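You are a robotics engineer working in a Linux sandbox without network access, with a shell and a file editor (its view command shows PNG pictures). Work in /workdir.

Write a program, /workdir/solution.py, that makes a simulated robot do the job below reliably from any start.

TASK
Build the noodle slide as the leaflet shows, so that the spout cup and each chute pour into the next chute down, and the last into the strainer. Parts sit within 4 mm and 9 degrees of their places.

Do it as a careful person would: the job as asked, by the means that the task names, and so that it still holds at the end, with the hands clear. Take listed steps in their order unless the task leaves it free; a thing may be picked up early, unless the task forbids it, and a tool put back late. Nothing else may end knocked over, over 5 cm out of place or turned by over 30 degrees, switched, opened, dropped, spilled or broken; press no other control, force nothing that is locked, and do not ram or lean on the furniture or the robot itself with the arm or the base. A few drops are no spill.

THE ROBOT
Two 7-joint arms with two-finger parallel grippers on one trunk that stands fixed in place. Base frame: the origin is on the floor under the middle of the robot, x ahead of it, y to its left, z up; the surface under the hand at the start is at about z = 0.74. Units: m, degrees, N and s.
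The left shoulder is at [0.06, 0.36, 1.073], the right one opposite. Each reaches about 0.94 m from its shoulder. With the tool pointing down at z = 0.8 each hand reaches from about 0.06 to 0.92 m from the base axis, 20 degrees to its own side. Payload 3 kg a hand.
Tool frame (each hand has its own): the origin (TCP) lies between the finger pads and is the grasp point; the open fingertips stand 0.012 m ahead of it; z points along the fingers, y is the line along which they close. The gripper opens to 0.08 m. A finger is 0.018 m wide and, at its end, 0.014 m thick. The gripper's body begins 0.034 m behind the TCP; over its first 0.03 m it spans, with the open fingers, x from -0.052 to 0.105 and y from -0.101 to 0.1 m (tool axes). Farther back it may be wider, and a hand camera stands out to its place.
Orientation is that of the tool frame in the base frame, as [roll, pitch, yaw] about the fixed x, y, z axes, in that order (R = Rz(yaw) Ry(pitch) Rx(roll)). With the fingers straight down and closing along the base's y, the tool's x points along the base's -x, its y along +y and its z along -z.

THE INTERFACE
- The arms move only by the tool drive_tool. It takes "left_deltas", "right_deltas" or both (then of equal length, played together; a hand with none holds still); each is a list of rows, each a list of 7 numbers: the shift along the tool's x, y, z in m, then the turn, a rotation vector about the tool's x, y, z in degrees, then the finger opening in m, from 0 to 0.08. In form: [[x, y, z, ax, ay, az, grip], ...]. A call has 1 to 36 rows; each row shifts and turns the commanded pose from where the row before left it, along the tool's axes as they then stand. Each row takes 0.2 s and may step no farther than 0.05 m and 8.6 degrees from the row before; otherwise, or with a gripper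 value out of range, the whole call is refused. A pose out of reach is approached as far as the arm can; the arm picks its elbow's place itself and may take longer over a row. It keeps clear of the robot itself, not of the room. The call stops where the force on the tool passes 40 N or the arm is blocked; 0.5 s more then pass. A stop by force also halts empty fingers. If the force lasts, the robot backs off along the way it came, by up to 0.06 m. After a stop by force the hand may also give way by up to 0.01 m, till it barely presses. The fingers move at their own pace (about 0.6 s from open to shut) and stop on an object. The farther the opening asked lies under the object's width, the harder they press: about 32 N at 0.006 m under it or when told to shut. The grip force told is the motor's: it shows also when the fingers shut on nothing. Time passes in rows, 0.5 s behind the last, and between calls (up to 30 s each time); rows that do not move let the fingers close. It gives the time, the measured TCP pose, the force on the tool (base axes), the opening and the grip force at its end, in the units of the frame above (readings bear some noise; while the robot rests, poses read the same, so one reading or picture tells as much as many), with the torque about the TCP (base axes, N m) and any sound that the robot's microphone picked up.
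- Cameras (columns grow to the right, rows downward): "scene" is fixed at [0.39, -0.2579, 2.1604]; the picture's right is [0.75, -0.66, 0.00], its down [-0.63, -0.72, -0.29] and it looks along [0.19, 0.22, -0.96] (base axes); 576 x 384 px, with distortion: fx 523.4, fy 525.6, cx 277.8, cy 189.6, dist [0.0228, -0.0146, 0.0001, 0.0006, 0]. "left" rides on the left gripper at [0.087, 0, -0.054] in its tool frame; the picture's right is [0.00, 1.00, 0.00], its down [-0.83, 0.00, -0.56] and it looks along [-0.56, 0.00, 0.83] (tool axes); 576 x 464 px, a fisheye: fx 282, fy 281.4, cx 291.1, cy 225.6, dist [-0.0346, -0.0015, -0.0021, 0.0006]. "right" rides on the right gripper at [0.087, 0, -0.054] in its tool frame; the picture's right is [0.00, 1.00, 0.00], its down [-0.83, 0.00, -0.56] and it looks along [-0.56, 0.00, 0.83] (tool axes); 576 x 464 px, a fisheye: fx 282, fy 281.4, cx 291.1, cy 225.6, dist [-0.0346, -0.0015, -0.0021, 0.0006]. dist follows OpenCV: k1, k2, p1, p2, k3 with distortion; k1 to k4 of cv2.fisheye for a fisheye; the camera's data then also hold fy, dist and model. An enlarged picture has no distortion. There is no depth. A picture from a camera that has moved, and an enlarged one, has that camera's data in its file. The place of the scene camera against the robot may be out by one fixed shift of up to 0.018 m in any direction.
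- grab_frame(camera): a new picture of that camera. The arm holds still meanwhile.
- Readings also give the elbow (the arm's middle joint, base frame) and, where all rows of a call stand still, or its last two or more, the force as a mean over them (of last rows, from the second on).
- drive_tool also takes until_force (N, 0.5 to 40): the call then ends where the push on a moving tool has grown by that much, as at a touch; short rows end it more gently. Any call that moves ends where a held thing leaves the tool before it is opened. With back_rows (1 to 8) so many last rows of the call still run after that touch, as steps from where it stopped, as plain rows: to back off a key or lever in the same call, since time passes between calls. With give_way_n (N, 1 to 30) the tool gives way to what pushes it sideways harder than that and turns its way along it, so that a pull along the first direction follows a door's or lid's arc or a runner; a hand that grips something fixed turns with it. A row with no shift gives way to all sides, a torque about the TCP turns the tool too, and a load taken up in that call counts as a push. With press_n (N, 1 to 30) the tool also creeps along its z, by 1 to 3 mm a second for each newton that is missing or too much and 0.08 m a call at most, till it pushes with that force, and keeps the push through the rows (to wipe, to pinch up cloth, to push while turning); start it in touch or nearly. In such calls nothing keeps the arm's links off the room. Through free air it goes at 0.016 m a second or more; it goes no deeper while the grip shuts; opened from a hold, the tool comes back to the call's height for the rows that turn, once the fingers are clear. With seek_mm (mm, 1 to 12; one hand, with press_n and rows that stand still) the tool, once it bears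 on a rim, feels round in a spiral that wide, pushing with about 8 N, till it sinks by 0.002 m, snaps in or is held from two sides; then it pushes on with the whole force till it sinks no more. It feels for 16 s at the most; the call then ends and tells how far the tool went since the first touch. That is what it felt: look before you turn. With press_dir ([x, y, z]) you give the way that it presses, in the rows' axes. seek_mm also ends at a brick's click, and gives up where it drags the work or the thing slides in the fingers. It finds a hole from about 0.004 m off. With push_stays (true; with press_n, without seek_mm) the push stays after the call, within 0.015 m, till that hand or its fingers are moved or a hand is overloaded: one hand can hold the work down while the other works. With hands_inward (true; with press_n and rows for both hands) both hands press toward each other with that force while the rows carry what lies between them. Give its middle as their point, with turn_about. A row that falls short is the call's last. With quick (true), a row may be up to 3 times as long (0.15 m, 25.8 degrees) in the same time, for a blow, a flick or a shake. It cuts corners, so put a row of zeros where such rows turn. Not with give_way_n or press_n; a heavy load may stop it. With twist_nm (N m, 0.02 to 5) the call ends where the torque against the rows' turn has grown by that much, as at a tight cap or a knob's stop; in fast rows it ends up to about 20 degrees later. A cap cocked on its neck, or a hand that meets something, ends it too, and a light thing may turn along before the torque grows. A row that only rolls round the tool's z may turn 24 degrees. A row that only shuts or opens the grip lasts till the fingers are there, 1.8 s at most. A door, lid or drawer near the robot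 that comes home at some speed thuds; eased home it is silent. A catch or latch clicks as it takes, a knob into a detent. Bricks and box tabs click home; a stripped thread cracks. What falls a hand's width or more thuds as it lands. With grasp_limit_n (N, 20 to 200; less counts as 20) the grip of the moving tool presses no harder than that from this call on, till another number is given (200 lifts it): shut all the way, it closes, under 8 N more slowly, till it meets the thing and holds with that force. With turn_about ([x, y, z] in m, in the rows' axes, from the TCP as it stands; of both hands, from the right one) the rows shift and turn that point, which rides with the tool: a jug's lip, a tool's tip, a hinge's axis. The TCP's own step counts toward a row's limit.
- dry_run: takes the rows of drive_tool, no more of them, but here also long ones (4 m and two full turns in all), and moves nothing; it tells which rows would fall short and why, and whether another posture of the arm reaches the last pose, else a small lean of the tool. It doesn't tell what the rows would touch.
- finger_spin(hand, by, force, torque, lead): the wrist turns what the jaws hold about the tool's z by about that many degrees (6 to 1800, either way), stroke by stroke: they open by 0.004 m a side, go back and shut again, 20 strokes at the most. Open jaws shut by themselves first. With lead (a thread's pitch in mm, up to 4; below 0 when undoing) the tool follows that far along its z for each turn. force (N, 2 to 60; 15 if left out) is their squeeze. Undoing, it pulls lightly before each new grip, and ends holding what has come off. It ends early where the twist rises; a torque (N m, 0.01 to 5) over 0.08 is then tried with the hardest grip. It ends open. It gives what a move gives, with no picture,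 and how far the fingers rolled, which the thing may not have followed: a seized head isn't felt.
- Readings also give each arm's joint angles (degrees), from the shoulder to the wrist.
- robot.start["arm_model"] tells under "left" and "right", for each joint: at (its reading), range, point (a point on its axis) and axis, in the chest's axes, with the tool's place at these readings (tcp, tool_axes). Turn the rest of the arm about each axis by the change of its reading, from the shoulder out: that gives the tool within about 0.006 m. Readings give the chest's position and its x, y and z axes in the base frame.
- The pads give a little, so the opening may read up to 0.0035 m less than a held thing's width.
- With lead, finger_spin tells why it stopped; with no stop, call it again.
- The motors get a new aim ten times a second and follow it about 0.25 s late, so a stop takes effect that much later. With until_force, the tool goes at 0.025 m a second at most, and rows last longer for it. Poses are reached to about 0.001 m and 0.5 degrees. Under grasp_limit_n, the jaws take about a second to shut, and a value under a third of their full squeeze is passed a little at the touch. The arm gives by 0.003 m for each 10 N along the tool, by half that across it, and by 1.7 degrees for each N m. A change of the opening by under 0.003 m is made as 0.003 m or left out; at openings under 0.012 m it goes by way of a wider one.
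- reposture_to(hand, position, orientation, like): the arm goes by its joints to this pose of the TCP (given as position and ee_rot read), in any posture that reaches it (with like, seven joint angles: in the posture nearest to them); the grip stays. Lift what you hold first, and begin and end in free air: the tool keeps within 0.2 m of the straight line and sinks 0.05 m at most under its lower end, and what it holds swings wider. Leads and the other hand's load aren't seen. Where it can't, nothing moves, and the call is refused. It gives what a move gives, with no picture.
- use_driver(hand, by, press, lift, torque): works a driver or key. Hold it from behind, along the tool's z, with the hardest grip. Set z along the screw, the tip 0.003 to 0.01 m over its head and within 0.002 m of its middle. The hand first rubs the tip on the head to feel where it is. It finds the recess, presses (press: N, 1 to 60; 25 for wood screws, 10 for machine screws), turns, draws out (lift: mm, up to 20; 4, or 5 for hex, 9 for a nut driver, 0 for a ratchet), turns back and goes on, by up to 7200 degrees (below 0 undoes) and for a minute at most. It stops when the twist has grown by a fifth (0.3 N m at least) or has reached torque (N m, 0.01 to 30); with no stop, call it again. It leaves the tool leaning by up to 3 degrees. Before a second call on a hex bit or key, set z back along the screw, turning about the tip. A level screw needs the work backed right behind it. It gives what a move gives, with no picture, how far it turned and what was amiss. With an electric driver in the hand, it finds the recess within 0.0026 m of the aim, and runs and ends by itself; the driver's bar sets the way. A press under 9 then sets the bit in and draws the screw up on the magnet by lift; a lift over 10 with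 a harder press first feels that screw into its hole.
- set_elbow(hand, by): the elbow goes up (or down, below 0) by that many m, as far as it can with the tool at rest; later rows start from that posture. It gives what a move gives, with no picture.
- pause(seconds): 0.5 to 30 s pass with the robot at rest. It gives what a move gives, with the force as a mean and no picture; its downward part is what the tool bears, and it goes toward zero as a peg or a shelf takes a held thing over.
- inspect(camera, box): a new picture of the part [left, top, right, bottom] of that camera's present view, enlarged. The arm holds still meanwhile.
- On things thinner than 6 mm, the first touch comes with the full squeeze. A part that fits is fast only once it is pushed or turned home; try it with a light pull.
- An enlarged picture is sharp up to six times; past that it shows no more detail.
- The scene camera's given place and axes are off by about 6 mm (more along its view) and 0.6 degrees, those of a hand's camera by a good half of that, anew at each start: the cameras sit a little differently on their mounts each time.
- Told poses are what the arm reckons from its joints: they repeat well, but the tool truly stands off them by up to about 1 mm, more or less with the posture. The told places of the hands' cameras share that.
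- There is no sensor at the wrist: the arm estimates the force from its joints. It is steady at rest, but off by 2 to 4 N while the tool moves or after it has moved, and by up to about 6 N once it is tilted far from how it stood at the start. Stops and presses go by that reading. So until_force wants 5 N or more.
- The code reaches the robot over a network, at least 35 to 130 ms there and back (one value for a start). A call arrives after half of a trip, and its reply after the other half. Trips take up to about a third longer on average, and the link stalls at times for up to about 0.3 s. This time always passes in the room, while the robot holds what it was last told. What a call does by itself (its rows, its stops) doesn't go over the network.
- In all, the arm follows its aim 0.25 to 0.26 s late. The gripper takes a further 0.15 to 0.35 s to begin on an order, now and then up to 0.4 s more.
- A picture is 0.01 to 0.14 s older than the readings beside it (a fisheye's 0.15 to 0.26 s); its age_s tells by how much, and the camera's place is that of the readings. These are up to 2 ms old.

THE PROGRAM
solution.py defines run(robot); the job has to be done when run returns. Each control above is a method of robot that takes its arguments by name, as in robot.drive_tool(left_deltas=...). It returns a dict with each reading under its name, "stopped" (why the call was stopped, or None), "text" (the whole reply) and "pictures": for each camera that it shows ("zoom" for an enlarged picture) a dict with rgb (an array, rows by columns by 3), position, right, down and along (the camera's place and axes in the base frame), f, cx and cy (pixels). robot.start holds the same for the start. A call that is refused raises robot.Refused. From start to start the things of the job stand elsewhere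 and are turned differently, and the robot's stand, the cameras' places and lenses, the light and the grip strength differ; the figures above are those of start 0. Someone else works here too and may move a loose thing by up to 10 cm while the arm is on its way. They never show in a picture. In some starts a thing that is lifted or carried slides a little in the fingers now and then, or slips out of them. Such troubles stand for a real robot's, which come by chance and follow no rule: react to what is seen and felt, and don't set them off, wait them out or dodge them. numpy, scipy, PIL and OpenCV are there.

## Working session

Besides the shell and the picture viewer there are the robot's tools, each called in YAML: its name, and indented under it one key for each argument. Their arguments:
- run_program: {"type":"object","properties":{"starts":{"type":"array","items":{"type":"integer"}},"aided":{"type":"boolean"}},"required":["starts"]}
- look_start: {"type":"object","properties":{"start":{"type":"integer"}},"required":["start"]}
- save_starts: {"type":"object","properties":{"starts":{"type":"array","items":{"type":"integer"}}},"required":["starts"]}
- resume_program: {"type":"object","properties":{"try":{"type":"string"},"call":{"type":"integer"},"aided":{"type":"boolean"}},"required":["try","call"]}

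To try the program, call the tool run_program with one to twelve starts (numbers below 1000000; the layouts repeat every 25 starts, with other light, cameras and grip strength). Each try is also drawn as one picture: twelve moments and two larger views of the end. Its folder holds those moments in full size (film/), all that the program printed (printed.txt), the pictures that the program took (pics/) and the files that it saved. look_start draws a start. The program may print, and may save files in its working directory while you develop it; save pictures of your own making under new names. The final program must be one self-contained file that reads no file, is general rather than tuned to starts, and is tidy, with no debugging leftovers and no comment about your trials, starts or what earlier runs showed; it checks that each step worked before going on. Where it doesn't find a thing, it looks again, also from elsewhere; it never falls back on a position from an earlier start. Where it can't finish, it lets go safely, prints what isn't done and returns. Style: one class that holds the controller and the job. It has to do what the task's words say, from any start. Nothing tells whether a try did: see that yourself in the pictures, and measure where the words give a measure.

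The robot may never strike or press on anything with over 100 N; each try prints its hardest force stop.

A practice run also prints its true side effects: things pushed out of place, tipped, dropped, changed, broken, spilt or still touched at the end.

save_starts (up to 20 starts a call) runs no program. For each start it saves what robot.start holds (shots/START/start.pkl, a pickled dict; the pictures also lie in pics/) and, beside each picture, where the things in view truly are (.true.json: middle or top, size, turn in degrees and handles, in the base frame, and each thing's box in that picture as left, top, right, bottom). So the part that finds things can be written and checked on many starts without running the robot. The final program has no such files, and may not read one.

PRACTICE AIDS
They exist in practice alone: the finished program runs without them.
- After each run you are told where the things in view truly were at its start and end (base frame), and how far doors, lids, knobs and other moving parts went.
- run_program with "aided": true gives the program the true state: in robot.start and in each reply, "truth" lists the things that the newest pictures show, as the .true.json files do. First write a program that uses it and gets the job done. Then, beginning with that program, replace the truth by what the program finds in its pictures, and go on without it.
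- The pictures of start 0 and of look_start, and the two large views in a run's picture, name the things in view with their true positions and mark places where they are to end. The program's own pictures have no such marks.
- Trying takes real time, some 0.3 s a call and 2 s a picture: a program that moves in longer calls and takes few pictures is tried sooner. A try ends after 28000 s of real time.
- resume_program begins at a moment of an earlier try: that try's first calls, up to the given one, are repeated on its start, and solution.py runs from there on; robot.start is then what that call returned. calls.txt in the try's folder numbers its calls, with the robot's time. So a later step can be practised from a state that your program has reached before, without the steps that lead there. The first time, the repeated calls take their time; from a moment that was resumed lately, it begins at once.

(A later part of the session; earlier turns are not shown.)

```bash
cd /workdir && sed -n 420,700p src/50_job.py
```

```text
            places += islice((at for at in tried if not touches(moved(balls, at), others)), 90)
        return np.reshape(places, (-1, 4, 4))

    def plan(self, parts, seat):
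        """The easiest way to bring one of the parts to the seat, or to a spare place from which there is a way on."""
        name = parts[0].name
        twists, goals, grips = KINDS[name].twists, fitting_turns(name, self.basin.pose @ seat), grips_of(name)
        starts = [(part, None if self.held else part.pose) for part in parts]
        ways = [way for part, start in starts if not has_fallen(part.pose)
                for way in islice(self.ways(part, start, goals, twists), 1)]
        direct = min(ways, key=lambda way: way.effort, default=None)
        if direct and (self.held or direct.part.shifts or direct.effort < DETOUR_EFFORT):
            return Record(**vars(direct), final=True)
        last_leg = self.efforts(goals, grips, HANDS, twists).min(1, keepdims=True)
        for part, start in starts:
            places = self.spare_places(part)
            onward = (self.efforts(places, grips, HANDS) + last_leg).min((0, 2))[:, None] + DETOUR_EFFORT
            for way in self.ways(part, start, places, (0,), onward):
                if direct and direct.effort < way.effort:
                    break
                if any(self.ways(part, way.end, goals, twists)):
                    return Record(**vars(way), final=False)
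        return direct and Record(**vars(direct), final=True)

    def plan_clearing(self, part, loose):
        """A way to take a close neighbour away from a part that no hand gets at."""
        def distance(other, at):
            return length((middle_of(other.name, at) - middle_of(part.name, part.pose))[:2])

        for other in sorted(loose, key=lambda other: distance(other, other.pose)):
            if other is not part and distance(other, other.pose) < ELBOW_ROOM:
                places = [at for at in self.spare_places(other) if distance(other, at) > ELBOW_ROOM]
                for way in self.ways(other, other.pose, np.reshape(places, (-1, 4, 4)), (0,)):
                    return way
        raise RuntimeError(f"there is no way to bring the {part.name} to its seat")

    def building_effort(self, basin):
        """Roughly how hard the hands would find it to reach all seats, with the basin at this pose."""
        total = 0
        for name, seat in STEPS:
            goals = fitting_turns(name, basin @ seat)[:4 if KINDS[name].period else 1]
            efforts = self.efforts(goals, grips_of(name), HANDS, KINDS[name].twists).min((1, 2))
            on_the_left = np.mean([part.pose[1, 3] for part in self.parts if part.name == name]) > 0
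            total += min(*efforts + DETOUR_EFFORT * np.array([on_the_left, not on_the_left]), 30)
        return total

    def basin_slides(self):
        """Free paths on which the basin slides to the table's near edge and turns there, the most useful first."""
        def near_edge(name, at):
            return apply(at, model(name).points)[:, 0].min()

        def slide(start, aside, turn):
            pull = max(near_edge("basin", start @ upright(yaw=turn)) - table_edge, 0)
            shares = np.linspace(0, 1, 9)[1:]
            return pose(np.outer(shares, (-pull, aside, 0))) @ start @ upright(yaw=shares * turn)

        table_edge = min(near_edge(tray.name, tray.pose) for tray in self.trays) - TRAY_FROM_EDGE
        rim, slides = outline_balls("basin")[::9] + [0, 0, 0, 6 * MM], []
        for aside in np.arange(-4, 5) * 0.02:
            pull = slide(self.basin.pose, aside, 0)
            if touches(moved(rim, pull), self.solids([self.basin, self.leaflet])):
                continue
            slides.append((self.building_effort(pull[-1]) + 4 * abs(aside), pull[-1:]))
            for turn in (-90, -60, -30, 30, 60, 90):
                swing = slide(pull[-1], 0, turn)
                if not touches(moved(rim, swing), self.solids([self.basin])):
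                    effort = self.building_effort(swing[-1]) + 4 * abs(aside) + 1 + abs(turn) / 90
                    slides.append((effort, np.vstack([pull[-1:], swing])))
        staying = self.building_effort(self.basin.pose) - 0.5
        return [path for effort, path in sorted(slides, key=lambda each: each[0]) if effort < staying]

    # ------------------------------------------------------------ handling

    def hover(self, hand, tool, opening):
        """Brings the empty hand over a pose, and gives its view from there."""
        self.park(OTHER[hand])
        self.opening[hand] = min(opening, WIDE_OPEN)
        self.go(hand, above(tool))
        self.raise_elbow(hand)
        view = self.look(hand)
        self.watch(view)
        return view

    def grasp(self, hand, tool, width):
        """Lowers the hovering hand to a pose close under it, and shuts it on something of this width."""
        if not is_near(above(tool), self.tool(hand)):
            raise RuntimeError("the grip has to be planned anew")
        opening = self.opening[hand]
        if self.drive(hand, [above(tool, HOVER - 3 * MM), tool], until_force=7):
            self.move(hand, above(tool))
            raise RuntimeError(f"the {hand} hand met something on its way down")
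        self.drive(hand, opening=0, rest=1)
        if abs(self.gap(hand) - width) > 4 * MM:
            self.let_go(hand, opening)
            raise RuntimeError(f"the {hand} hand didn't get its grip")

    def let_go(self, hand, opening):
        self.held = None
        self.move(hand, above(self.tool(hand)), opening=opening)

    def slide_basin(self, hand, grip, path):
        self.slide_in_doubt = True
        self.check_loose(self.basin, self.hover(hand, self.basin.pose @ grip, 22 * MM))
        self.grasp(hand, self.basin.pose @ grip, BASIN_WALL * MM)
        self.drive(hand, path @ grip, until_force=25)
        self.note_basin(self.tool(hand) @ inverse(grip))
        self.let_go(hand, 18 * MM)
        self.check_slide()
        if length(place_of(self.basin.pose) - place_of(path[-1])) > 0.02:
            raise RuntimeError("the basin didn't slide along")

    def draw_basin_near(self):
        """Slides the basin by its near wall to where the hands reach all of it."""
        self.catch_up()
        square = upright(yaw=wrap(yaw_of(self.basin.pose), 90) - yaw_of(self.basin.pose))
        wall = np.array([BASIN_WALL / 2 - BASIN_HALF @ abs(square[:2, 0]), 0, 33]) * MM
        grips = square @ pointing(wall, np.array([-90, 90]))
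        for path in self.basin_slides():
            tools = np.vstack([[self.basin.pose], path])[:, None] @ grips
            efforts = np.array([strain(posture(self.shoulder[hand], tools).joints).max(0) for hand in HANDS])
            side, which = np.unravel_index(np.argmin(efforts), efforts.shape)
            hand, obstacles = HANDS[side], self.obstacles(HANDS[side], [self.basin])
            if is_free(self.shoulder[hand], tools[:, which], hand_balls(22 * MM), 3 * MM, obstacles):
                return self.slide_basin(hand, grips[which], path)

    def fetch(self):
        """Picks up the next step's part; but first, whatever is loose in the basin or stands in the way."""
        loose = sorted((part for part in self.parts if part.seat is None), key=lambda part: -part.pose[2, 3])
        astray = [part for part in loose if self.is_over(self.basin, place_of(part.pose))[0]][:1]
        name, seat = next(step for step in self.open_steps() if not astray or step[0] == astray[0].name)
        wanted = astray or [part for part in loose if part.name == name]
        way = self.plan(wanted, seat) or self.plan_clearing(wanted[0], loose)
        part, hand, grip = way.part, way.hand, way.grip
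        self.check_loose(part, self.hover(hand, part.pose @ grip.tool, grip.opening))
        self.grasp(hand, part.pose @ grip.tool, grip.width)
        askew = step_between(part.pose @ grip.tool, self.tool(hand)) * [1, 0, 1, 0, 1, 0]
        grip = Record(**{**vars(grip), "tool": nudged(grip.tool, askew)})
        self.held = Record(hand=hand, part=part, grip=grip, tries=0)
        self.move(hand, raised(self.tool(hand), HOVER), rest=0)

    def lower(self, goal, depth=12 * MM, twists=(0,)):
        """Lowers the held part to its goal, and twists it under a light push if need be. Tells at which twist it sank."""
        def height():
            return part.pose[2, 3] - goal[2, 3]

        hand, part, grip = self.held.hand, self.held.part, self.held.grip.tool
        if not is_near(raised(goal @ grip, HOVER), self.tool(hand)):
            raise RuntimeError("the way down has to be planned anew")
        down, sunk = (-UP @ (goal @ grip)[:3, :3]).tolist(), max(0.6 * depth, 3 * MM)
        self.move(hand, raised(goal, depth + 10 * MM) @ grip, rest=1)
        self.drive(hand, [raised(goal, -3 * MM) @ grip], until_force=6)
        for before, twist in zip((0, *twists), twists):
            if twist != before:
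                self.drive(hand, [part.pose @ upright(yaw=twist - before) @ grip], rest=1, press_n=7, press_dir=down)
            if abs(height()) > 1.8 * MM and height() < 0.7 * depth:
                self.drive(hand, rest=4, press_n=9, press_dir=down)
            if height() < sunk:
                break
        if -4.5 * MM < height() < sunk:
            return twist
        self.slide_in_doubt = True
        self.move(hand, raised(self.tool(hand), HOVER - height()))
        raise RuntimeError(f"the {part.name} didn't sink into its place")

    def carry(self, way):
        """Carries the held part to over the end of its way, and gives the view from there."""
        self.move(way.hand, *way.corners)
        self.raise_elbow(way.hand)
        view = self.look(way.hand)
        self.check_held(view)
        view = self.past_load(view)
        self.watch(view)
        return view

    def set_down(self, way):
        """Sets the held part down at a spare place."""
        self.carry(way)
        self.lower(way.end)
        self.let_go(way.hand, way.grip.opening)
        way.part.pose, way.part.shifts = way.end, way.part.shifts + 1

    def put_aside(self):
        """Sets down on a tray what is held, if anything is."""
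        if self.held:
            self.park(OTHER[self.held.hand])
            way = next(self.ways(self.held.part, None, self.spare_places(self.held.part), (0,)), None)
            if not way:
                self.rise(self.held.hand)
                raise RuntimeError(f"there is no room for the {self.held.part.name}")
            self.set_down(way)

    def aim(self, seat, view):
        """Where a seat is, by the basin and by the part that it lies on, which each try allows more play."""
        goal, support = self.measure_basin([view]) @ seat, self.top_of_tower(seat)
        if support:
            self.check_seated(support, view)
            found = self.measure_seated(support, [view], SEATED_PLAYS[:self.held.tries])
            if found.shown and found.sits_right:
                goal[:3, 3] = place_of(found.pose @ inverse(support.seat) @ seat)
        return goal

    def deliver(self, seat):
        """Puts the held part on its seat, or down where another grip can take it over."""
        hand, part, kind_of_part = self.held.hand, self.held.part, KINDS[self.held.part.name]
        self.held.tries += 1
        self.park(OTHER[hand])
        way = self.plan([part], seat)
        if not way:
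            return self.put_aside()
        if not way.final:
            return self.set_down(way)
        seat = inverse(self.basin.pose) @ way.end
        twist = self.lower(self.aim(seat, self.carry(way)), kind_of_part.depth, kind_of_part.twists)
        part.seat, self.setbacks = seat @ upright(yaw=twist), 0
        self.let_go(hand, way.grip.opening)
        self.note_basin(self.basin.pose)
        self.check_seated(part, self.look(hand))

    # ------------------------------------------------------------ the whole

    def build(self):
        """Takes the leaflet's open steps in their order, and looks the finished slide over."""
        for _ in range(5 * len(STEPS)):
            self.catch_up()
            if not self.open_steps():
                return self.check_slide()
            name, seat = self.open_steps()[0]
            if not self.held:
                self.fetch()
            elif self.held.part.name == name and self.held.tries < 3:
                self.deliver(seat)
            else:
                self.put_aside()
        raise RuntimeError("the work doesn't get on")

    def withdraw(self):
        """Sets straight down what is still held, and takes both hands away."""
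        if self.held:
            hand = self.held.hand
            self.drive(hand, [raised(self.tool(hand), TABLE_HEIGHT - self.held.part.pose[2, 3])], until_force=6)
            self.let_go(hand, WIDE_OPEN)
        for hand in HANDS:
            self.park(hand)

    def persist(self, action, tries):
        """Takes an action up anew until it has worked. Tells whether it has."""
        told = None
        for _ in range(tries):
            try:
                action()
                return True
            except RuntimeError as trouble:
                self.setbacks += 1
                if str(trouble) != told:
                    told = str(trouble)
                    print(f"Trouble: {told}.")
        return False

    def run(self):
        done = self.persist(self.survey, 3) and self.persist(self.draw_basin_near, 5) and self.persist(self.build, 20)
        self.persist(self.put_aside, 2)
        self.persist(self.withdraw, 4)
        if done:
            print("The noodle slide is built.")
        else:
            print("Not done:", ", ".join(name for name, _ in self.open_steps()) or "the last check")


def run(robot):
    NoodleSlide(robot).run()
```

```bash
cd /workdir && cat src/30_arm.py dev_tail.py lg.sh mk.sh
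```

```text
# ---------------------------------------------------------------- the arms

UPPER_ARM, FOREARM, ELBOW_OFFSET, WRIST_OFFSET, HAND_LENGTH = 0.316, 0.384, 0.0825, 0.088, 0.207
FINGER_BALL = 2 * MM
CAMERA = pose((0.0866, 0, -0.054), (0, -34.2, 0))
PARKED_ARM = [block((-700, -125, -25), (125, 125, 500))]


def balls_over(solids, spacing):
    """Balls (x, y, z, radius) that cover the solids' surface."""
    points = surface(solids, spacing)[0]
    return np.column_stack([points, np.full(len(points), spacing / 2)])


def balls_along(start, end, radius, count):
    return np.column_stack([np.linspace(start, end, count), np.full(count, radius)])


def moved(balls, poses):
    """The balls at each of the poses, in one list."""
    points = apply(poses, balls[:, :3]).reshape(-1, 3)
    return np.column_stack([points, np.resize(balls[:, 3], len(points))])


FINGER = balls_over([block((-9, 0, -8), (9, 14.5, 12)), block((-9, 2, -16), (9, 20, -8)),
                     block((-10, 4, -34), (10, 26, -16))], 2 * FINGER_BALL)
PALM = np.vstack([
    balls_over([block((-18, -101, -60), (18, 101, -35)), block((-29, -101, -110), (29, 101, -60))], 9 * MM),
    balls_over([block((-52, -18, -81), (-29, 18, -45)), block((81, -12, -78), (105, 12, -54), turn=(0, -34, 0))],
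               6 * MM),
    balls_along((0.03, 0, -0.094), (0.083, 0, -0.075), 0.012, 7),
    balls_along((0, 0, -0.135), (0, 0, -0.27), 0.05, 6),
    balls_along((0, 0.04, -0.13), (0, 0.07, -0.13), 0.028, 3)])


def hand_balls(opening):
    finger = FINGER + [0, opening / 2, 0, 0]
    return np.vstack([PALM, finger, finger * [1, -1, 1, 1]])


def angle_about(axis, first, second):
    return np.degrees(np.arctan2(dot(np.cross(first, second), axis), dot(first, second)))


def posture(shoulder, tools):
    """The arm with its elbow up at these tool poses: joint angles, wrist and elbow."""
    upper, lower = np.hypot(UPPER_ARM, ELBOW_OFFSET), np.hypot(FOREARM, ELBOW_OFFSET)
    along = tools[..., :3, 2]
    flange = place_of(tools) - HAND_LENGTH * along - shoulder
    forearm = unit(unit(flange) - 0.6 * UP)
    for _ in range(8):
        offset = unit(forearm - dot(forearm, along)[..., None] * along)
        wrist = flange - WRIST_OFFSET * offset
        span, outward = length(wrist), unit(wrist * [1, 1, 0])
        rise = np.arcsin(wrist[..., 2] / span)
        lift = rise + np.arccos(np.clip((upper ** 2 + span ** 2 - lower ** 2) / (2 * upper * span), -1, 1))
        drop = rise - np.arccos(np.clip((lower ** 2 + span ** 2 - upper ** 2) / (2 * lower * span), -1, 1))
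        upper_slope = lift + np.arctan2(ELBOW_OFFSET, UPPER_ARM)
        lower_slope = drop - np.arctan2(ELBOW_OFFSET, FOREARM)
        forearm = np.cos(lower_slope)[..., None] * outward + np.sin(lower_slope)[..., None] * UP
    side = -np.sign(shoulder[1])
    joints = np.stack([
        side * np.degrees(np.arctan2(outward[..., 1], outward[..., 0])),
        90 - np.degrees(upper_slope),
        np.zeros_like(span),
        np.degrees(upper_slope - lower_slope),
        side * angle_about(forearm, np.cross(UP, outward), unit(np.cross(forearm, along))),
        np.degrees(np.arccos(np.clip(dot(forearm, along), -1, 1))),
        wrap(side * angle_about(along, -offset, tools[..., :3, 0]) + 45) - 45], -1)
    elbow = upper * (np.cos(lift)[..., None] * outward + np.sin(lift)[..., None] * UP)
    return Record(joints=joints, wrist=shoulder + wrist, elbow=shoulder + elbow, hinge=unit(np.cross(forearm, along)))


def strain(joints):
    """How awkward the joint angles are: 0 at ease, infinite where they aren't safely in reach."""
    easy = np.array([(-80, 80), (-70, 75), (-1, 1), (65, 155), (-60, 60), (30, 140), (-150, 70)])
    limit = np.array([(-150, 150), (-90, 92), (-2, 2), (38, 168), (-130, 130), (18, 168), (-200, 110)])
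    share = ((joints[..., None] - easy) / (limit - easy)).max(-1).clip(0)
    return np.where(share.max(-1) > 1, np.inf, share ** 2 @ [1, 1, 1, 6, 2, 3, 1.5])


def arm_balls(arm):
    """Balls over the forearm, which is wide along the wrist's hinge."""
    middles = arm.wrist + np.linspace(0, 1, 8)[:, None, None] * (arm.elbow - arm.wrist)
    points = np.vstack([middles, middles[:3] + 0.065 * arm.hinge, middles[:3] - 0.065 * arm.hinge]).reshape(-1, 3)
    return np.column_stack([points, np.full(len(points), 0.07)])


def is_free(shoulder, tools, balls, margin, bodies):
    """Whether the arm reaches the tool poses, with the balls that ride on the tool clear of the bodies by the margin."""
    arm = posture(shoulder, tools)
    return (np.isfinite(strain(arm.joints)).all()
            and not touches(np.vstack([moved(balls + [0, 0, 0, margin], tools), arm_balls(arm)]), bodies))


def glide(shoulder, start, end, stride=0.047):
    """Tool poses on the way from start to end; the hand turns about the upright the way that its wrist allows."""
    joints = posture(shoulder, np.array([start, end])).joints
    wrist_turn = -np.sign(shoulder[1]) * np.diff(joints[:, 0] - joints[:, 6])[0]
    spin = wrist_turn + wrap(heading_of(end) - heading_of(start) - wrist_turn)
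    swing, shift = turn_of(upright(yaw=-spin) @ end @ inverse(start)), place_of(end) - place_of(start)
    count = int(max(length(shift), np.radians(abs(spin) + length(swing)) * 0.33) / stride) + 1
    shares = np.arange(1, count + 1) / count
    poses = upright(yaw=spin * shares) @ pose(turn=np.outer(shares, swing)) @ start
    poses[:, :3, 3] = place_of(start) + np.outer(shares, shift)
    return poses


def drawn_in(shoulder, at, radius, height, plumb):
    """The tool pose at no less than this height, no farther out than the radius and, if asked, pointing down."""
    out = (place_of(at) - shoulder) * [1, 1, 0]
    at = pointing(place_of(at), heading_of(at)) if plumb else at
    return pose(-unit(out) * max(length(out) - radius, 0) + UP * max(height - at[2, 3], 0)) @ at


def route(shoulder, start, goal, balls, bodies):
    """Corners of a free way to the goal: up, across and down, as low as may be. None if there is none."""
    leaving = 1 * MM if is_free(shoulder, start[None], balls, 2 * MM, bodies) else -1.5 * MM
    for height in np.arange(min(start[2, 3], goal[2, 3]), 1.3, 0.025):
        for radius, plumb in ((1.0, False), (0.76, False), (0.64, False), (0.74, True)):
            corners = [start, *(drawn_in(shoulder, at, radius, height, plumb) for at in (start, goal)), goal]
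            if all(is_free(shoulder, glide(shoulder, *corners[leg:leg + 2], 0.015), balls, margin, bodies)
                   for leg, margin in ((1, 12 * MM), (0, leaving), (2, 1 * MM))):
                return [at for before, at in zip(corners, corners[1:-1]) if not np.allclose(at, before)] + [goal]
    return None


def above(tool, height=HOVER):
    """The pose from which open fingers come down to this one without moving along the line on which they close."""
    return pose(height * unit(UP - tool[2, 1] * tool[:3, 1])) @ tool


def laden(name, grip):
    """Balls over a hand that holds a part, in the tool's frame."""
    return np.vstack([hand_balls(grip.width), moved(outline_balls(name), inverse(grip.tool))])


@lru_cache(maxsize=None)
def outline_balls(name):
    return balls_over(KINDS[name].solids, 5 * MM)


@lru_cache(maxsize=None)
def grips_of(name, fallen=False):
    """All ways to grip a kind: the tool's pose in its frame, its width there, the opening to come by, and a cost."""
    grips, own = [], placed(KINDS[name].solids, pose())
    for way in KINDS[name].fallen_holds if fallen else KINDS[name].holds:
        for tilt in way.tilts:
            rise = 12 * MM * np.cos(np.radians(tilt)) + 9 * MM * np.sin(np.radians(abs(tilt)))
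            cost = way.cost + (tilt / (25 if tilt > 0 else 45)) ** 2
            for tool in pointing(way.tips + rise * UP, np.arange(0, 360, way.period), tilt) @ pose(-way.short * UP):
                if not touches(moved(PALM, tool), own):
                    grips += [Record(tool=tool, width=way.width, opening=way.width + 2 * gap, cost=cost + extra)
                              for gap, extra in ((9 * MM, 0), (4 * MM, 2))]
    return grips


def grips_at(name, at):
    """The grips that come from above and close nearly level, for a kind at this pose."""
    grips = grips_of(name, has_fallen(at))
    _, slopes, sinks = (at @ [grip.tool for grip in grips])[:, 2, :3].T
    level = abs(slopes) <= abs(slopes).min() + 0.1
    return [grip for grip, fit in zip(grips, level & (sinks < 0)) if fit]


def fitting_turns(name, at):
    """The poses in which a kind fits the same place."""
    return at @ upright(yaw=np.arange(0, 360, KINDS[name].period or AZIMUTH_STEP))


# ======================= DEV ONLY
import pickle as _pk, time as _t, traceback as _tb, functools as _ft
np.set_printoptions(precision=1, suppress=True, linewidth=220)
_NAMES={'noodle basin':'basin','bamboo chute':'chute','spout cup lid':'lid','water pump':'pump','noodle strainer':'strainer','relish dish':'dish','noodle slide leaflet':'leaflet'}
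_D=Record(truth=[],log=open('log.txt','w'),pics=[],job=None,calls=0,clock=0,depth=0)
_T0=_t.time()
def _L(*a):
    print('%4d %6.1f %5.0f'%(_D.calls,_D.clock,_t.time()-_T0),' '*_D.depth,*a,file=_D.log,flush=True)
def _true(name,near):
    best=None
    for x in _D.truth or []:
        if _NAMES.get(x['name'],x['name'])==name and 'centre' in x:
            yaw=x['yaw']+(90 if name in('blue tray','leaflet') else 0); o={'chute':-0.0014,'spout cup':0.0128,'leaflet':0.048}.get(name,0)
            a=upright([x['centre'][0]-o*np.cos(np.radians(yaw)),x['centre'][1]-o*np.sin(np.radians(yaw)),x['foot_top_z'][0]],yaw)
            d=length(place_of(a)-place_of(near))
            if best is None or d<best[0]: best=(d,a,x)
    return best
def _err(name,at):
    b=_true(name,at)
    if not b: return 'no truth'
    mid=apply(at,model(name).middle*[0,0,1])[0]; e=mid-place_of(b[1]); e[2]=at[2,3]-b[1][2,3]
    return 'err %s yaw %.1f lean %.1f/%s'%(e*1000,wrap(yaw_of(at)-yaw_of(b[1]),KINDS[name].period or 90) if KINDS[name].period or name=='pump' else 0,lean_of(at),b[2].get('tilt'))
def _watch(old,out):
    j=_D.job; held=None
    if j.held:
        h=j.held.hand; at=pose(out[h+'_position']); at[:3,:3]=Rotation.from_euler('xyz',out[h+'_ee_rot'],degrees=True).as_matrix()
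        t=_true(j.held.part.name,at@inverse(j.held.grip.tool))
        if t and t[0]<0.08:
            held=t[2]; rel=apply(inverse(at),held['centre'])[0]*1000
            if getattr(_D,'rel',None) is None or _D.rel[0] is not j.held: _D.rel=(j.held,rel)
            elif length(rel-_D.rel[1])>2.5: _L('!!SLID',held['name'],rel-_D.rel[1],'tilt',held.get('tilt'),'z',held['foot_top_z'][0]); _D.rel=(j.held,rel)
    for x in _D.truth:
        if x is held or 'centre' not in x: continue
        c=[y for y in old or [] if y['name']==x['name'] and 'centre' in y]
        if not c or len(c)<sum(y['name']==x['name'] for y in _D.truth): continue
        y=min(c,key=lambda y:length(np.subtract(y['centre'],x['centre']))); d=np.subtract(x['centre'],y['centre'])*1000
        if length(d)>4 or abs(x.get('tilt',0)-y.get('tilt',0))>5: _L('!!MOVED',x['name'],d,'to',x['centre'],'yaw',y['yaw'],x['yaw'],'tilt',x.get('tilt'),'foot',x['foot_top_z'][0],[(h,out[h+'_position']) for h in HANDS])
class _Rob:
    def __init__(s,r): s.r=r; s.start=r.start; s.Refused=r.Refused; _D.truth=r.start.get('truth')
    def __getattr__(s,n):
        def f(**k):
            out=getattr(s.r,n)(**k); _D.calls+=1; _D.clock=out.get('clock',_D.clock)
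            if out.get('truth') is not None:
                _old=_D.truth; _D.truth=out['truth']
                if 'clock' in out: _watch(_old,out)
            if n=='grab_frame':
                p=dict(out['pictures'][k['camera']]); p['rgb']=cv2.imencode('.png',p['rgb'])[1]
                _D.pics.append(dict(cam=k['camera'],pic=p,truth=out.get('truth'),call=_D.calls,state=_state()))
                _L('PIC',len(_D.pics)-1,k['camera'])
            elif n=='drive_tool':
                h='left' if 'left_deltas' in k else 'right'; o={a:b for a,b in k.items() if 'deltas' not in a and a!='press_dir'}
                extra=[l for l in out['text'].split('\n') if l.strip() and not l.startswith(('left_','right_','chest','clock'))]
                j=_D.job; at=pose(out[h+'_position']); at[:3,:3]=Rotation.from_euler('xyz',out[h+'_ee_rot'],degrees=True).as_matrix()
                dj=np.array(out[h+'_joint angles'])-posture(j.shoulder[h],at).joints
                if o or out['stopped'] or abs(dj).max()>45 or (h=='left' and j.things[2].pose is not None and out['left_elbow'][1]>j.things[2].pose[1,3]+0.19) or any('sound' in l.lower() for l in extra): _L('drive',h,len(k[h+'_deltas']),o,np.array(out[h+'_position'])*1000,'F',np.array(out[h+'_ft_force']),'w',out[h+'_gripper_width'],'stop:',out['stopped'] and ('force' if 'as much as was asked' in out['stopped'] else out['stopped']),[l for l in extra if 'sound' in l.lower()], ('DJ',dj,out[h+'_joint angles']) if abs(dj).max()>45 else '',('ELBOW',out['left_elbow']) if h=='left' and j.things[2].pose is not None and out['left_elbow'][1]>j.things[2].pose[1,3]+0.19 else '')
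            else: _L(n,k,out['stopped'])
            return out
        return f
def _state():
    j=_D.job
    d={k:v for k,v in vars(j).items() if k not in('robot','reading')}
    d['reading']={k:v for k,v in j.reading.items() if k not in('pictures','text','truth','arm_model')}
    return _pk.dumps(d)
def _wrap(name,after=None):
    f=getattr(NoodleSlide,name)
    def g(self,*a,**k):
        t0=_t.process_time(); _D.depth+=1
        try: r=f(self,*a,**k)
        except Exception as e:
            _D.depth-=1; _L(name,'RAISES',repr(e)); raise
        _D.depth-=1
        _L(name,after(self,a,r) if after else '','cpu %.1f'%(_t.process_time()-t0)); return r
    setattr(NoodleSlide,name,g)
_best_fit=best_fit; _examine=examine
def _show(tag,name,expected,m): _L(' ',tag,name,'like %.2f share %.2f'%(m.likeness,m.share),'step',step_between(expected,m.pose)*[1e3,1e3,1e3,1,1,1],_err(name,m.pose))
def best_fit(name,expected,views,others,plays,pivot=None):
    m=_best_fit(name,expected,views,others,plays,pivot); _show('fit%d'%len(views),name,expected,m); return m
def examine(name,at,views,others):
    m=_examine(name,at,views,others)
    if len(views)==1: _show('exam',name,at,m)
    return m
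def _way(s,a,w):
    return w and '%s %s final=%s effort %.1f tilt %.0f open %.0f/%.0f along %.0f'%(w.part.name,w.hand,w.final,w.effort,(180-lean_of(w.grip.tool))*np.sign(-w.grip.tool[2,0]),w.grip.opening*1000,w.grip.width*1000,w.grip.tool[0,3]*1000)
_wrap('plan',_way)
_wrap('find',lambda s,a,r:(a[0].name,r and (np.round(place_of(a[0].pose),3).tolist(),_err(a[0].name,a[0].pose))))
_wrap('calibrate',lambda s,a,r:(len(a[0]),[place_of(m)*1e3 for m in s.mount.values()],_err('basin',s.basin.pose)))
_wrap('slide_basin',lambda s,a,r:(a[0],place_of(a[2][-1]),yaw_of(a[2][-1]),_err('basin',s.basin.pose))); _wrap('plan_clearing',lambda s,a,r:r.part.name)
_wrap('lower',lambda s,a,r:'twist %s gap %.1f'%(r,1000*(s.held.part.pose[2,3]-a[0][2,3]))+' '+_err(s.held.part.name,a[0]))
_wrap('fetch',lambda s,a,r:'w %.1f '%(1000*s.reading[s.held.hand+'_gripper_width'])+_err(s.held.part.name,s.held.part.pose))
_wrap('deliver',lambda s,a,r:'==== open %d'%len(s.open_steps())); _wrap('look_for',lambda s,a,r:a[0].name)
_wrap('check_slide'); _wrap('withdraw'); _wrap('draw_basin_near'); _wrap('survey'); _wrap('put_aside')
def _verdict():
    T=[]
    for t in [_D.job.robot.r.grab_frame(camera='scene').get('truth')]+[p['truth'] for p in _D.pics[:-4:-1]]:
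        T+=[x for x in t or [] if 'centre' in x and not any(y['name']==x['name'] and length(np.subtract(y['centre'],x['centre']))<0.02 for y in T)]
    if not T: return
    _D.truth=T; b=_true('basin',pose())[1]; out=[]
    for name,seat in STEPS:
        t=_true(name,b@seat)
        if not t: out.append(name+' unseen'); continue
        e=place_of(t[1])-place_of(b@seat); y=wrap(yaw_of(t[1])-yaw_of(b@seat),KINDS[name].period or 90) if KINDS[name].period or name=='pump' else 0
        _L('END',name,e*1000,'yaw',y,'tilt',t[2].get('tilt'))
        if length(e)>0.003 or abs(y)>6 or t[2].get('tilt',0)>4: out.append('%s %.0fmm %.0f/%s'%(name,length(e)*1000,y,t[2].get('tilt')))
    print('VERDICT',out[:3] or 'ok')
def run(robot):
    _D.job=j=NoodleSlide(_Rob(robot))
    try: j.run()
    except Exception as e: _L(_tb.format_exc()); print('CRASH',repr(e))
    _pk.dump(_D.pics,open('pics.pkl','wb'))
    _verdict()
    _L('wall %.0f'%(_t.time()-_T0),'cpu %.0f'%_t.process_time())
#!/bin/bash
# lg.sh run from to
awk -v a=$2 -v b=$3 '$1>=a && $1<=b' runs/$1*/log.txt | grep -v "find (" | sed 's/ sd \[[^]]*\]//; s/found \[[^]]*\] \[[^]]*\]//; s/stop: None \[\]//; s/cpu.*//; s/^ *\([0-9]*\) *[0-9.]* *[0-9]* /\1/; s/  */ /g; s/\[ /[/g; s/ \]/]/g; s/RuntimeError//; s/until_force/uf/; s/measure/m/' | cut -c1-${4:-190}
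#!/bin/bash
cd /workdir
if [ "$1" = final ]; then cat src/*.py > solution.py; else cat src/*.py dev_tail.py $2 > solution.py; fi
python3 -c "import ast;ast.parse(open('/workdir/solution.py').read())" && wc -l solution.py
[ "$1" = drop ] && cat drop_tail.py >> solution.py
exit 0
```

```bash
cd /workdir && cat src/40_vision.py
```

```text
# ---------------------------------------------------------------- pictures

COLOURS = ("dark", "red", "green", "yellow", "navy", "blue", "paper", "cream", "white")  # the rarer ones first
SLANTS = 6
# How far a thing may be from where it is expected, in mm and degrees, each from firm to loose.
STANDING_PLAYS = ((1, 1, 0.7, 0.1, 0.1, 1), (3, 3, 0.7, 0.1, 0.1, 3))
FALLEN_PLAYS = ((2, 2, 2, 3, 3, 2), (4, 4, 4, 8, 8, 4))
BASIN_PLAYS = ((1.5, 1.5, 1, 0.1, 0.1, 0.5), (8, 8, 1, 0.1, 0.1, 3))
HELD_PLAYS = ((1.2, 0.7, 1.2, 0.3, 1.5, 0.7), (3, 0.7, 3, 0.7, 5, 1), (8, 0.7, 8, 1, 14, 1.5))
SEATED_PLAYS = ((1.5, 1.5, 1, 1, 1, 2), (3, 3, 3, 6, 6, 4), (8, 8, 7, 12, 12, 10))


def ramp(value, low, high):
    return np.clip((value - low) / (high - low), 0, 1)


def camera_of(picture):
    at = pose(picture["position"])
    at[:3, :3] = Rotation.from_matrix(np.stack([picture[way] for way in ("right", "down", "along")], 1)).as_matrix()
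    return at


def lens_of(picture):
    return Record(fx=float(picture["f"]), fy=float(picture["fy"]), cx=float(picture["cx"]), cy=float(picture["cy"]),
                  k=[float(each) for each in picture["dist"]])


def white_of(rgb):
    """The logarithm of white's red, green and blue, by the gripper's grey body at the picture's foot."""
    return np.log(np.median(rgb[425:455, 200:380].reshape(-1, 3), 0) + 8.0) + [0.32, 0.37, 0.42]


def colour_maps(rgb, white):
    """How well each pixel matches each colour."""
    logs = np.log(cv2.GaussianBlur(rgb.astype(np.float32), (0, 0), 0.7) + 8) - white.astype(np.float32)
    warm, cool, light = logs[..., 0] - logs[..., 1], logs[..., 2] - logs[..., 1], logs.mean(-1)
    plain = ramp(abs(warm - 0.02), 0.14, 0.07)
    grey = plain * ramp(abs(cool - 0.01), 0.15, 0.07)
    maps = {
        "dark": ramp(light, -0.7, -1.4),
        "red": ramp(warm + cool, 0.15, 0.45),
        "green": ramp(warm, -0.02, -0.12) * ramp(cool, -0.15, -0.35),
        "yellow": ramp(warm, 0.03, 0.1) * ramp(warm + cool, -0.12, -0.28),
        "navy": ramp(cool - warm, 0.12, 0.28) * ramp(light, -0.35, -0.6),
        "blue": ramp(cool - warm, 0.07, 0.17) * ramp(light, -0.8, -0.5),
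        "paper": grey * ramp(light, -0.4, -0.15),
        "cream": plain * ramp(cool, -0.03, -0.1) * ramp(cool, -0.65, -0.45) * ramp(light, -1.3, -0.7),
        "white": grey * ramp(light, -0.9, -0.3)}
    return np.uint8([maps[name] * 255 for name in COLOURS])


def gradients(rgb):
    """The picture's slopes to the right and downward, as shares of the brightness about."""
    smooth = cv2.GaussianBlur(rgb.astype(np.float32), (0, 0), 0.9)
    about = 8 * (cv2.GaussianBlur(smooth.mean(-1), (0, 0), 6)[..., None] * 0.5 + 90)
    return cv2.Sobel(smooth, -1, 1, 0) / about, cv2.Sobel(smooth, -1, 0, 1) / about


def edge_maps(right, down):
    """Thin edges, sorted by the slant of their normals."""
    angle = 0.5 * np.arctan2(2 * dot(right, down), dot(right, right) - dot(down, down))
    strength = np.sqrt(dot(right, right) + dot(down, down))
    rows, columns = np.indices(angle.shape, np.float32)
    beside = [cv2.remap(strength, columns + way * np.cos(angle), rows + way * np.sin(angle), cv2.INTER_LINEAR)
              for way in (-1, 1)]
    thin = ramp(strength, 0.012, 0.045) * (strength >= np.maximum(*beside))
    misses = [abs(wrap(np.degrees(angle) - slant * 180 / SLANTS, 180)) for slant in range(SLANTS)]
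    return np.uint8([thin * ramp(miss, 35, 20) * 255 for miss in misses])


def blurred(view, blur):
    """The colour maps, then the edge maps, as rows of pixels, spread by about so many pixels."""
    spread = 2.0 ** int(np.clip(np.round(np.log2(max(blur, 1))), 0, 3))
    if spread not in view.spread:
        maps = [cv2.GaussianBlur(each, (0, 0), 0.6 * spread) for each in view.colours]
        maps += [cv2.convertScaleAbs(cv2.GaussianBlur(each * np.float32(2.5 * spread), (0, 0), spread))
                 for each in view.edges]
        view.spread[spread] = np.reshape(maps, (len(maps), -1))
    return view.spread[spread]


def project(view, points, poses):
    """Columns and rows in a fisheye picture of a thing's points, for each of its poses."""
    into = (inverse(view.camera) @ poses)[..., :3, :].astype(np.float32)
    local = into.reshape(-1, 4) @ np.vstack([points.T, np.ones(len(points))]).astype(np.float32)
    x, y, z = np.moveaxis(local.reshape(*into.shape[:-1], len(points)), -2, 0)
    aside = np.sqrt(x * x + y * y + 1e-12)
    angle = np.arctan2(aside, z)
    square, lens = angle * angle, view.lens
    scale = angle * (1 + square * (lens.k[0] + square * (lens.k[1] + square * (lens.k[2] + square * lens.k[3])))) / aside
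    return x * scale * lens.fx + lens.cx, y * scale * lens.fy + lens.cy


def pixels(view, columns, rows):
    """Flat indices of these pixels; the picture's border stands for all beyond it."""
    height, width = view.free.shape
    return (np.clip(rows + 0.5, 0, height - 1).astype(np.int32) * width
            + np.clip(columns + 0.5, 0, width - 1).astype(np.int32))


def in_sight(view, points, at):
    return view.free.ravel()[pixels(view, *project(view, points, at))]


def lens_circle(lens, shape):
    free = np.zeros(shape, np.uint8)
    cv2.circle(free, (int(lens.cx), int(lens.cy)), int(lens.fx), 1, -1)
    free[:3], free[-3:], free[:, :3], free[:, -3:] = 0, 0, 0, 0
    return free.astype(bool)


def unmasked(view):
    return Record(**{**vars(view), "free": lens_circle(view.lens, view.free.shape)})


def without(view, balls):
    """The view less the pixels that the balls cover."""
    free = view.free.astype(np.uint8)
    distance = length(balls[:, :3] - place_of(view.camera))
    shown = distance > 4 * balls[:, 3]
    radii = view.lens.fx * balls[shown, 3] / distance[shown] * 1.3
    for column, row, radius in zip(*project(view, balls[shown, :3], pose()), radii):
        cv2.circle(free, (int(column), int(row)), int(radius) + 1, 0, -1)
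    return Record(**{**vars(view), "free": free.astype(bool)})


# ---------------------------------------------------------------- matching models to pictures

@lru_cache(maxsize=None)
def model(name, mark=False):
    """A kind's solids with samples of their surface; with mark, only the solid that shows its turn."""
    solids = KINDS[name].solids[-1:] if mark else KINDS[name].solids
    rough = surface(solids, 4 * MM)[0]
    size = length(np.ptp(rough, axis=0))
    points, normals, colours = surface(solids, float(np.clip(size / 60, 1.0 * MM, 4 * MM)))
    return Record(solids=solids, own=placed(KINDS[name].solids, pose()), size=size, points=points, normals=normals,
                  colours=colours, palette=sorted(set(colours), key=COLOURS.index),
                  middle=(rough.min(0) + rough.max(0)) / 2)


def middle_of(name, at):
    return apply(at, model(name).middle)[0]


def sketch(shape, eye, per_colour, spacing):
    """What an eye in a model's frame sees of it: coloured points, and points on edges with tangents."""
    facing = dot(shape.normals, unit(eye - shape.points)).clip(0)
    patches, areas = [], []
    for colour in shape.palette:
        weights = facing * (shape.colours == colour) + 1e-12
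        points = shape.points[spread_evenly(weights, 2 * per_colour)]
        shown = ~hidden(points, eye, shape.own)
        patches.append(points[spread_evenly(shown + 1e-9, per_colour)])
        areas.append(weights.sum() * shown.mean())
    points, tangents = edges(shape.solids, eye, spacing)
    shown = (length(np.cross(tangents, unit(points - eye))) > 0.3) & ~hidden(points, eye, shape.own)
    say = np.diag(ramp(np.array(areas) / (sum(areas) + 1.0), 0.0, 0.03))
    return Record(patches=np.vstack(patches), says=np.repeat(say, per_colour, 0), points=points[shown],
                  tangents=tangents[shown],
                  channels=np.repeat([COLOURS.index(colour) for colour in shape.palette], per_colour))


@lru_cache(maxsize=None)
def stock_sketch(name, mark, azimuth, elevation):
    shape = model(name, mark)
    eye = shape.middle + apply(upright(yaw=azimuth) @ pose(turn=(0, -elevation, 0)), [0.3, 0, 0])[0]
    drawn = sketch(shape, eye, 24, shape.size / 35)
    every = slice(None, None, len(drawn.points) // 110 + 1)
    drawn.points, drawn.tangents = drawn.points[every], drawn.tangents[every]
    return drawn


def edge_normals(view, drawn, poses):
    """Where a sketch's edge points show, and the angles of their normals there."""
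    columns, rows = project(view, drawn.points, poses)
    next_columns, next_rows = project(view, drawn.points + 0.5 * MM * drawn.tangents, poses)
    return columns, rows, np.arctan2(next_columns - columns, rows - next_rows)


def evidence(view, drawn, poses, blur, with_edges=True):
    """For each pose, what the view shows of a sketch's colours and edges, and what it could show."""
    maps, free = blurred(view, blur), view.free.ravel()
    out = np.zeros((2, len(poses), drawn.says.shape[1] + 1))
    at = pixels(view, *project(view, drawn.patches, poses))
    out[:, :, :-1] = (maps[drawn.channels, at] * free[at]) @ drawn.says / 255, free[at] @ drawn.says
    if with_edges:
        columns, rows, angles = edge_normals(view, drawn, poses)
        at, slants = pixels(view, columns, rows), np.round(angles / np.pi * SLANTS).astype(int) % SLANTS
        out[:, :, -1] = (maps[len(COLOURS) + slants, at] * free[at]).sum(1) / 255, free[at].sum(1)
    return out


def likeness(found):
    """From 0 to 1, the agreement in colours times that in edges; what is hardly seen counts little."""
    means = (found[0] + 1.2) / (found[1] + 6)
    return np.exp(np.log(means[:, :-1]).mean(1)) * means[:, -1]


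def rough_likeness(name, poses, views, vagueness, mark=False, with_edges=True):
    """The likeness of a kind at many poses, by stock sketches and with edges spread by the vagueness."""
    shape = model(name, mark)
    found = np.zeros((2, len(poses), len(shape.palette) + 1))
    for view in views:
        way = np.einsum("ni,nij->nj", place_of(view.camera) - place_of(poses), poses[:, :3, :3]) - shape.middle
        azimuth = np.round(np.degrees(np.arctan2(way[:, 1], way[:, 0])) / 15) * 15
        elevation = np.round(np.degrees(np.arcsin(unit(way)[:, 2])) / 15) * 15
        sides_seen, which = np.unique(azimuth + 1j * elevation, return_inverse=True)
        blur = vagueness * view.lens.fx / np.median(length(way))
        for index, side in enumerate(sides_seen):
            chosen = np.flatnonzero(which == index)
            drawn = stock_sketch(name, mark, side.real, side.imag)
            found[:, chosen] += evidence(view, drawn, poses[chosen], blur, with_edges)
    return likeness(found)


def settle(name, pivots, inner, views, play, tries):
    """The likest place near each pivot, by a random search that narrows. The kind stands at inner from its pivot."""
    chance = np.random.default_rng(0)
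    lever = length(middle_of(name, inner)) + model(name).size / 4
    vagueness, shrink = max(*play[:3], np.radians(min(play[3:].max(), 10)) * lever / 2), 1.0
    while True:
        steps = chance.normal(size=(len(pivots), tries, 6)) * play * shrink
        steps[:, 0] = 0
        tried = nudged(pivots[:, None], steps)
        scores = rough_likeness(name, tried.reshape(-1, 4, 4) @ inner, views, 0.6 * vagueness * shrink)
        scores = scores.reshape(-1, tries)
        pivots = tried[np.arange(len(pivots)), scores.argmax(1)]
        shrink *= 0.7
        if vagueness * shrink < 0.6 * MM:
            return pivots, scores.max(1)


def exact_sketch(name, at, view, others, mark=False):
    """A kind's sketch for one view, less what the hand and the other things hide."""
    shape, eye = model(name, mark), place_of(view.camera)
    own_eye = apply(inverse(at), eye)[0]
    scale = view.lens.fx / length(own_eye - shape.middle)
    drawn = sketch(shape, own_eye, 60, min(2.2 / scale, shape.size / 25))
    shown = [in_sight(view, points, at) & ~hidden(apply(at, points), eye, others)
             for points in (drawn.patches, drawn.points)]
    return Record(patches=drawn.patches, channels=drawn.channels, says=drawn.says * shown[0][:, None],
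                  points=drawn.points[shown[1]], tangents=drawn.tangents[shown[1]], view=view, scale=scale,
                  share=shown[1].sum() / max(len(shown[1]), 1))


def edge_misses(drawn, at, reach):
    """For a sketch's edge points: where they are, the way across them, and how far that way an edge shows."""
    view, points = drawn.view, apply(at, drawn.points)
    across = unit(np.cross(drawn.tangents @ at[:3, :3].T, points - place_of(view.camera)))
    steps = np.linspace(-reach, reach, 17)
    lines = [np.float32(here[:, None] + (there - here)[:, None] * steps / reach)
             for here, there in zip(project(view, points, pose()), project(view, points + reach * across, pose()))]
    right, down = (cv2.remap(slope, *lines, cv2.INTER_LINEAR) for slope in view.gradients)
    angles = edge_normals(view, drawn, at)[2][:, None, None]
    strength = length(right * np.cos(angles) + down * np.sin(angles))
    askew = length(down * np.cos(angles) - right * np.sin(angles))
    before, middle, after = strength[:, :-2], strength[:, 1:-1], strength[:, 2:]
    peaks = (middle > before) & (middle >= after) & (middle > 0.015) & (askew[:, 1:-1] < 0.5 * middle)
    best = np.argmax(peaks * np.sqrt(middle) * np.exp(-2 * (steps[1:-1] / reach) ** 2), 1)
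    before, middle, after, found = (values[np.arange(len(best)), best] for values in (before, middle, after, peaks))
    miss = steps[best + 1] + 0.5 * (before - after) / (before - 2 * middle + after - 1e-9) * (steps[1] - steps[0])
    weight = np.minimum(middle / 0.06, 1) / (1 + (2.5 * miss / reach) ** 2) ** 2
    return points[found], across[found], miss[found], weight[found]


def sharpen(sketches, pivot, inner, expected, play):
    """The pivot that lays the sketches' edges on the views', held to the expected one by its play, and its doubt.

    Blur and shade make a thing look a little larger or smaller, so each view may swell it by a fraction of a mm.
    """
    stiffness = np.diag(play ** -2.0)
    for reach in (4.0, 3.0, 3.0, 2.2, 2.2, 2.2):
        normal, pull = stiffness.copy(), stiffness @ step_between(pivot, expected)
        for drawn in sketches:
            points, across, miss, weight = edge_misses(drawn, pivot @ inner, reach / drawn.scale)
            if len(points) > 5:
                points, across = apply(inverse(pivot), points), across @ pivot[:3, :3]
                swell = dot(across, points - points.mean(0))
                rows = np.column_stack([across, np.radians(np.cross(points, across)), miss, unit(swell) * len(swell) ** 0.5])
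                sums = rows.T * weight * (drawn.scale / 1.2) ** 2 @ rows
                sums -= np.outer(sums[7], sums[7]) / (sums[7, 7] + (0.4 * MM) ** -2)
                normal += sums[:6, :6]
                pull += sums[:6, 6]
        pivot = nudged(pivot, np.linalg.solve(normal, pull))
    return pivot, np.linalg.inv(normal)


def measure(name, expected, views, others, play, pivot=None):
    """A kind's pose near an expected one, its doubt, its likeness and how much of it the best view shows.

    The play, in mm and degrees, tells how far it may have shifted along and turned about the pivot's axes.
    """
    pivot = upright(middle_of(name, expected)) if pivot is None else pivot
    inner, play = inverse(pivot) @ expected, np.multiply(play, [MM, MM, MM, 1, 1, 1])
    rough = settle(name, pivot[None], inner, views, play * 0.7, 150)[0][0]
    sketches = [exact_sketch(name, rough @ inner, view, others) for view in views]
    fine, doubt = sharpen([drawn for drawn in sketches if len(drawn.points)], rough, inner, pivot, play)
    found = sum(evidence(drawn.view, drawn, (fine @ inner)[None], 1) for drawn in sketches)
    return Record(pose=fine @ inner, doubt=doubt, likeness=likeness(found)[0],
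                  share=max(drawn.share for drawn in sketches))


def best_fit(name, expected, views, others, plays, pivot=None):
    """Measures with more and more play; a looser fit counts only if it is clearly the better one."""
    fits = [measure(name, expected, views, others, play, pivot) for play in plays]
    return fits[np.argmax([fit.likeness / 1.2 ** index for index, fit in enumerate(fits)])]


def is_gone(name, at, view, others):
    """Whether a kind's rarest colour is plainly missing from where a near view should show it."""
    found = evidence(view, exact_sketch(name, at, view, others), at[None], 2, with_edges=False)
    shown, possible = found[:, 0, 0]
    return length(place_of(view.camera) - place_of(at)) < 0.3 and shown < 0.15 * possible - 4


def turned_by_mark(name, at, views):
    """The pose turned about its own axis to where the kind's mark shows best."""
    turned = at @ upright(yaw=np.arange(-0.5, 0.5, 1 / 120) * KINDS[name].period)
    return turned[np.argmax(rough_likeness(name, turned, views, 1.2 * MM, mark=True))]


def examine(name, at, views, others):
    """Measures a loose thing in the nearest views that show it."""
    views = sorted(views, key=lambda view: length(place_of(view.camera) - place_of(at))
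                   + (in_sight(view, model(name).points[::20], at).mean() < 0.3))[:3]
    plays = FALLEN_PLAYS if has_fallen(at) else np.multiply(STANDING_PLAYS, [1] * 5 + [KINDS[name].period > 0 or 0.01])
    fits = [best_fit(name, at, views, others, plays)]
    if KINDS[name].marked:
        fits.append(measure(name, turned_by_mark(name, fits[0].pose, views), views, others, plays[-1]))
    return max(fits, key=lambda fit: fit.likeness)


def near_its_colour(name, middles, views):
    """Which points have the kind's rarest colour close by, in most of the views that show them."""
    channel = COLOURS.index(model(name).palette[0])
    votes, voters = np.zeros((2, len(middles)))
    for view in views:
        gaps = cv2.distanceTransform(np.uint8((view.colours[channel] < 150) | ~view.free), cv2.DIST_L2, 3).ravel()
        at = pixels(view, *project(view, middles, pose()))
        shown = view.free.ravel()[at]
        votes += shown & (gaps[at] / view.lens.fx * length(middles - place_of(view.camera)) < 0.03)
        voters += shown
    return votes > 0.45 * voters


def at_rest(name, fall):
    """A kind's pose after a fall, with its middle over the origin and its lowest point on the floor."""
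    at = pose(turn=fall)
    return pose(-np.append(middle_of(name, at)[:2], apply(at, model(name).points)[:, 2].min())) @ at


def search(name, rest, spots, step, views):
    """Of a kind at rest in any turn on a grid of spots, the few poses that settle into the best likeness."""
    size, period = model(name).size, 360 if has_fallen(rest) else KINDS[name].period
    spots = spots[near_its_colour(name, spots + middle_of(name, rest) * UP, views)]
    if not len(spots):
        return []
    count = int(np.radians(period) * size / 2.5 / step) + 1 if period > 90 else 1
    pivots = upright(spots[:, None], np.arange(count) * period / count).reshape(-1, 4, 4)
    match = rough_likeness(name, pivots @ rest, views, 0.6 * step, with_edges=False)
    pivots = pivots[np.argsort(-match)[:4000]]
    match = rough_likeness(name, pivots @ rest, views, 0.6 * step)
    extent = apply(pivots, np.array([[-1, 0, 0], [1, 0, 0]]) * size / 3 * (period > 90))
    seeds = []
    while len(seeds) < 25 and match.max() > 0:
        seeds.append(pivots[np.argmax(match)])
        match[length(extent - extent[np.argmax(match)]).max(1) < 2.5 * step] = 0
    give = [4 * MM, 10, 5] if has_fallen(rest) else [1 * MM, 0, 0]
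    play = np.array([step, step, *give, np.degrees(2.5 * step / size)]) * 0.7
    seeds, match = settle(name, np.array(seeds), rest, views, play, 60 if has_fallen(rest) else 30)
    return seeds[np.argsort(-match)[:3]] @ rest
```

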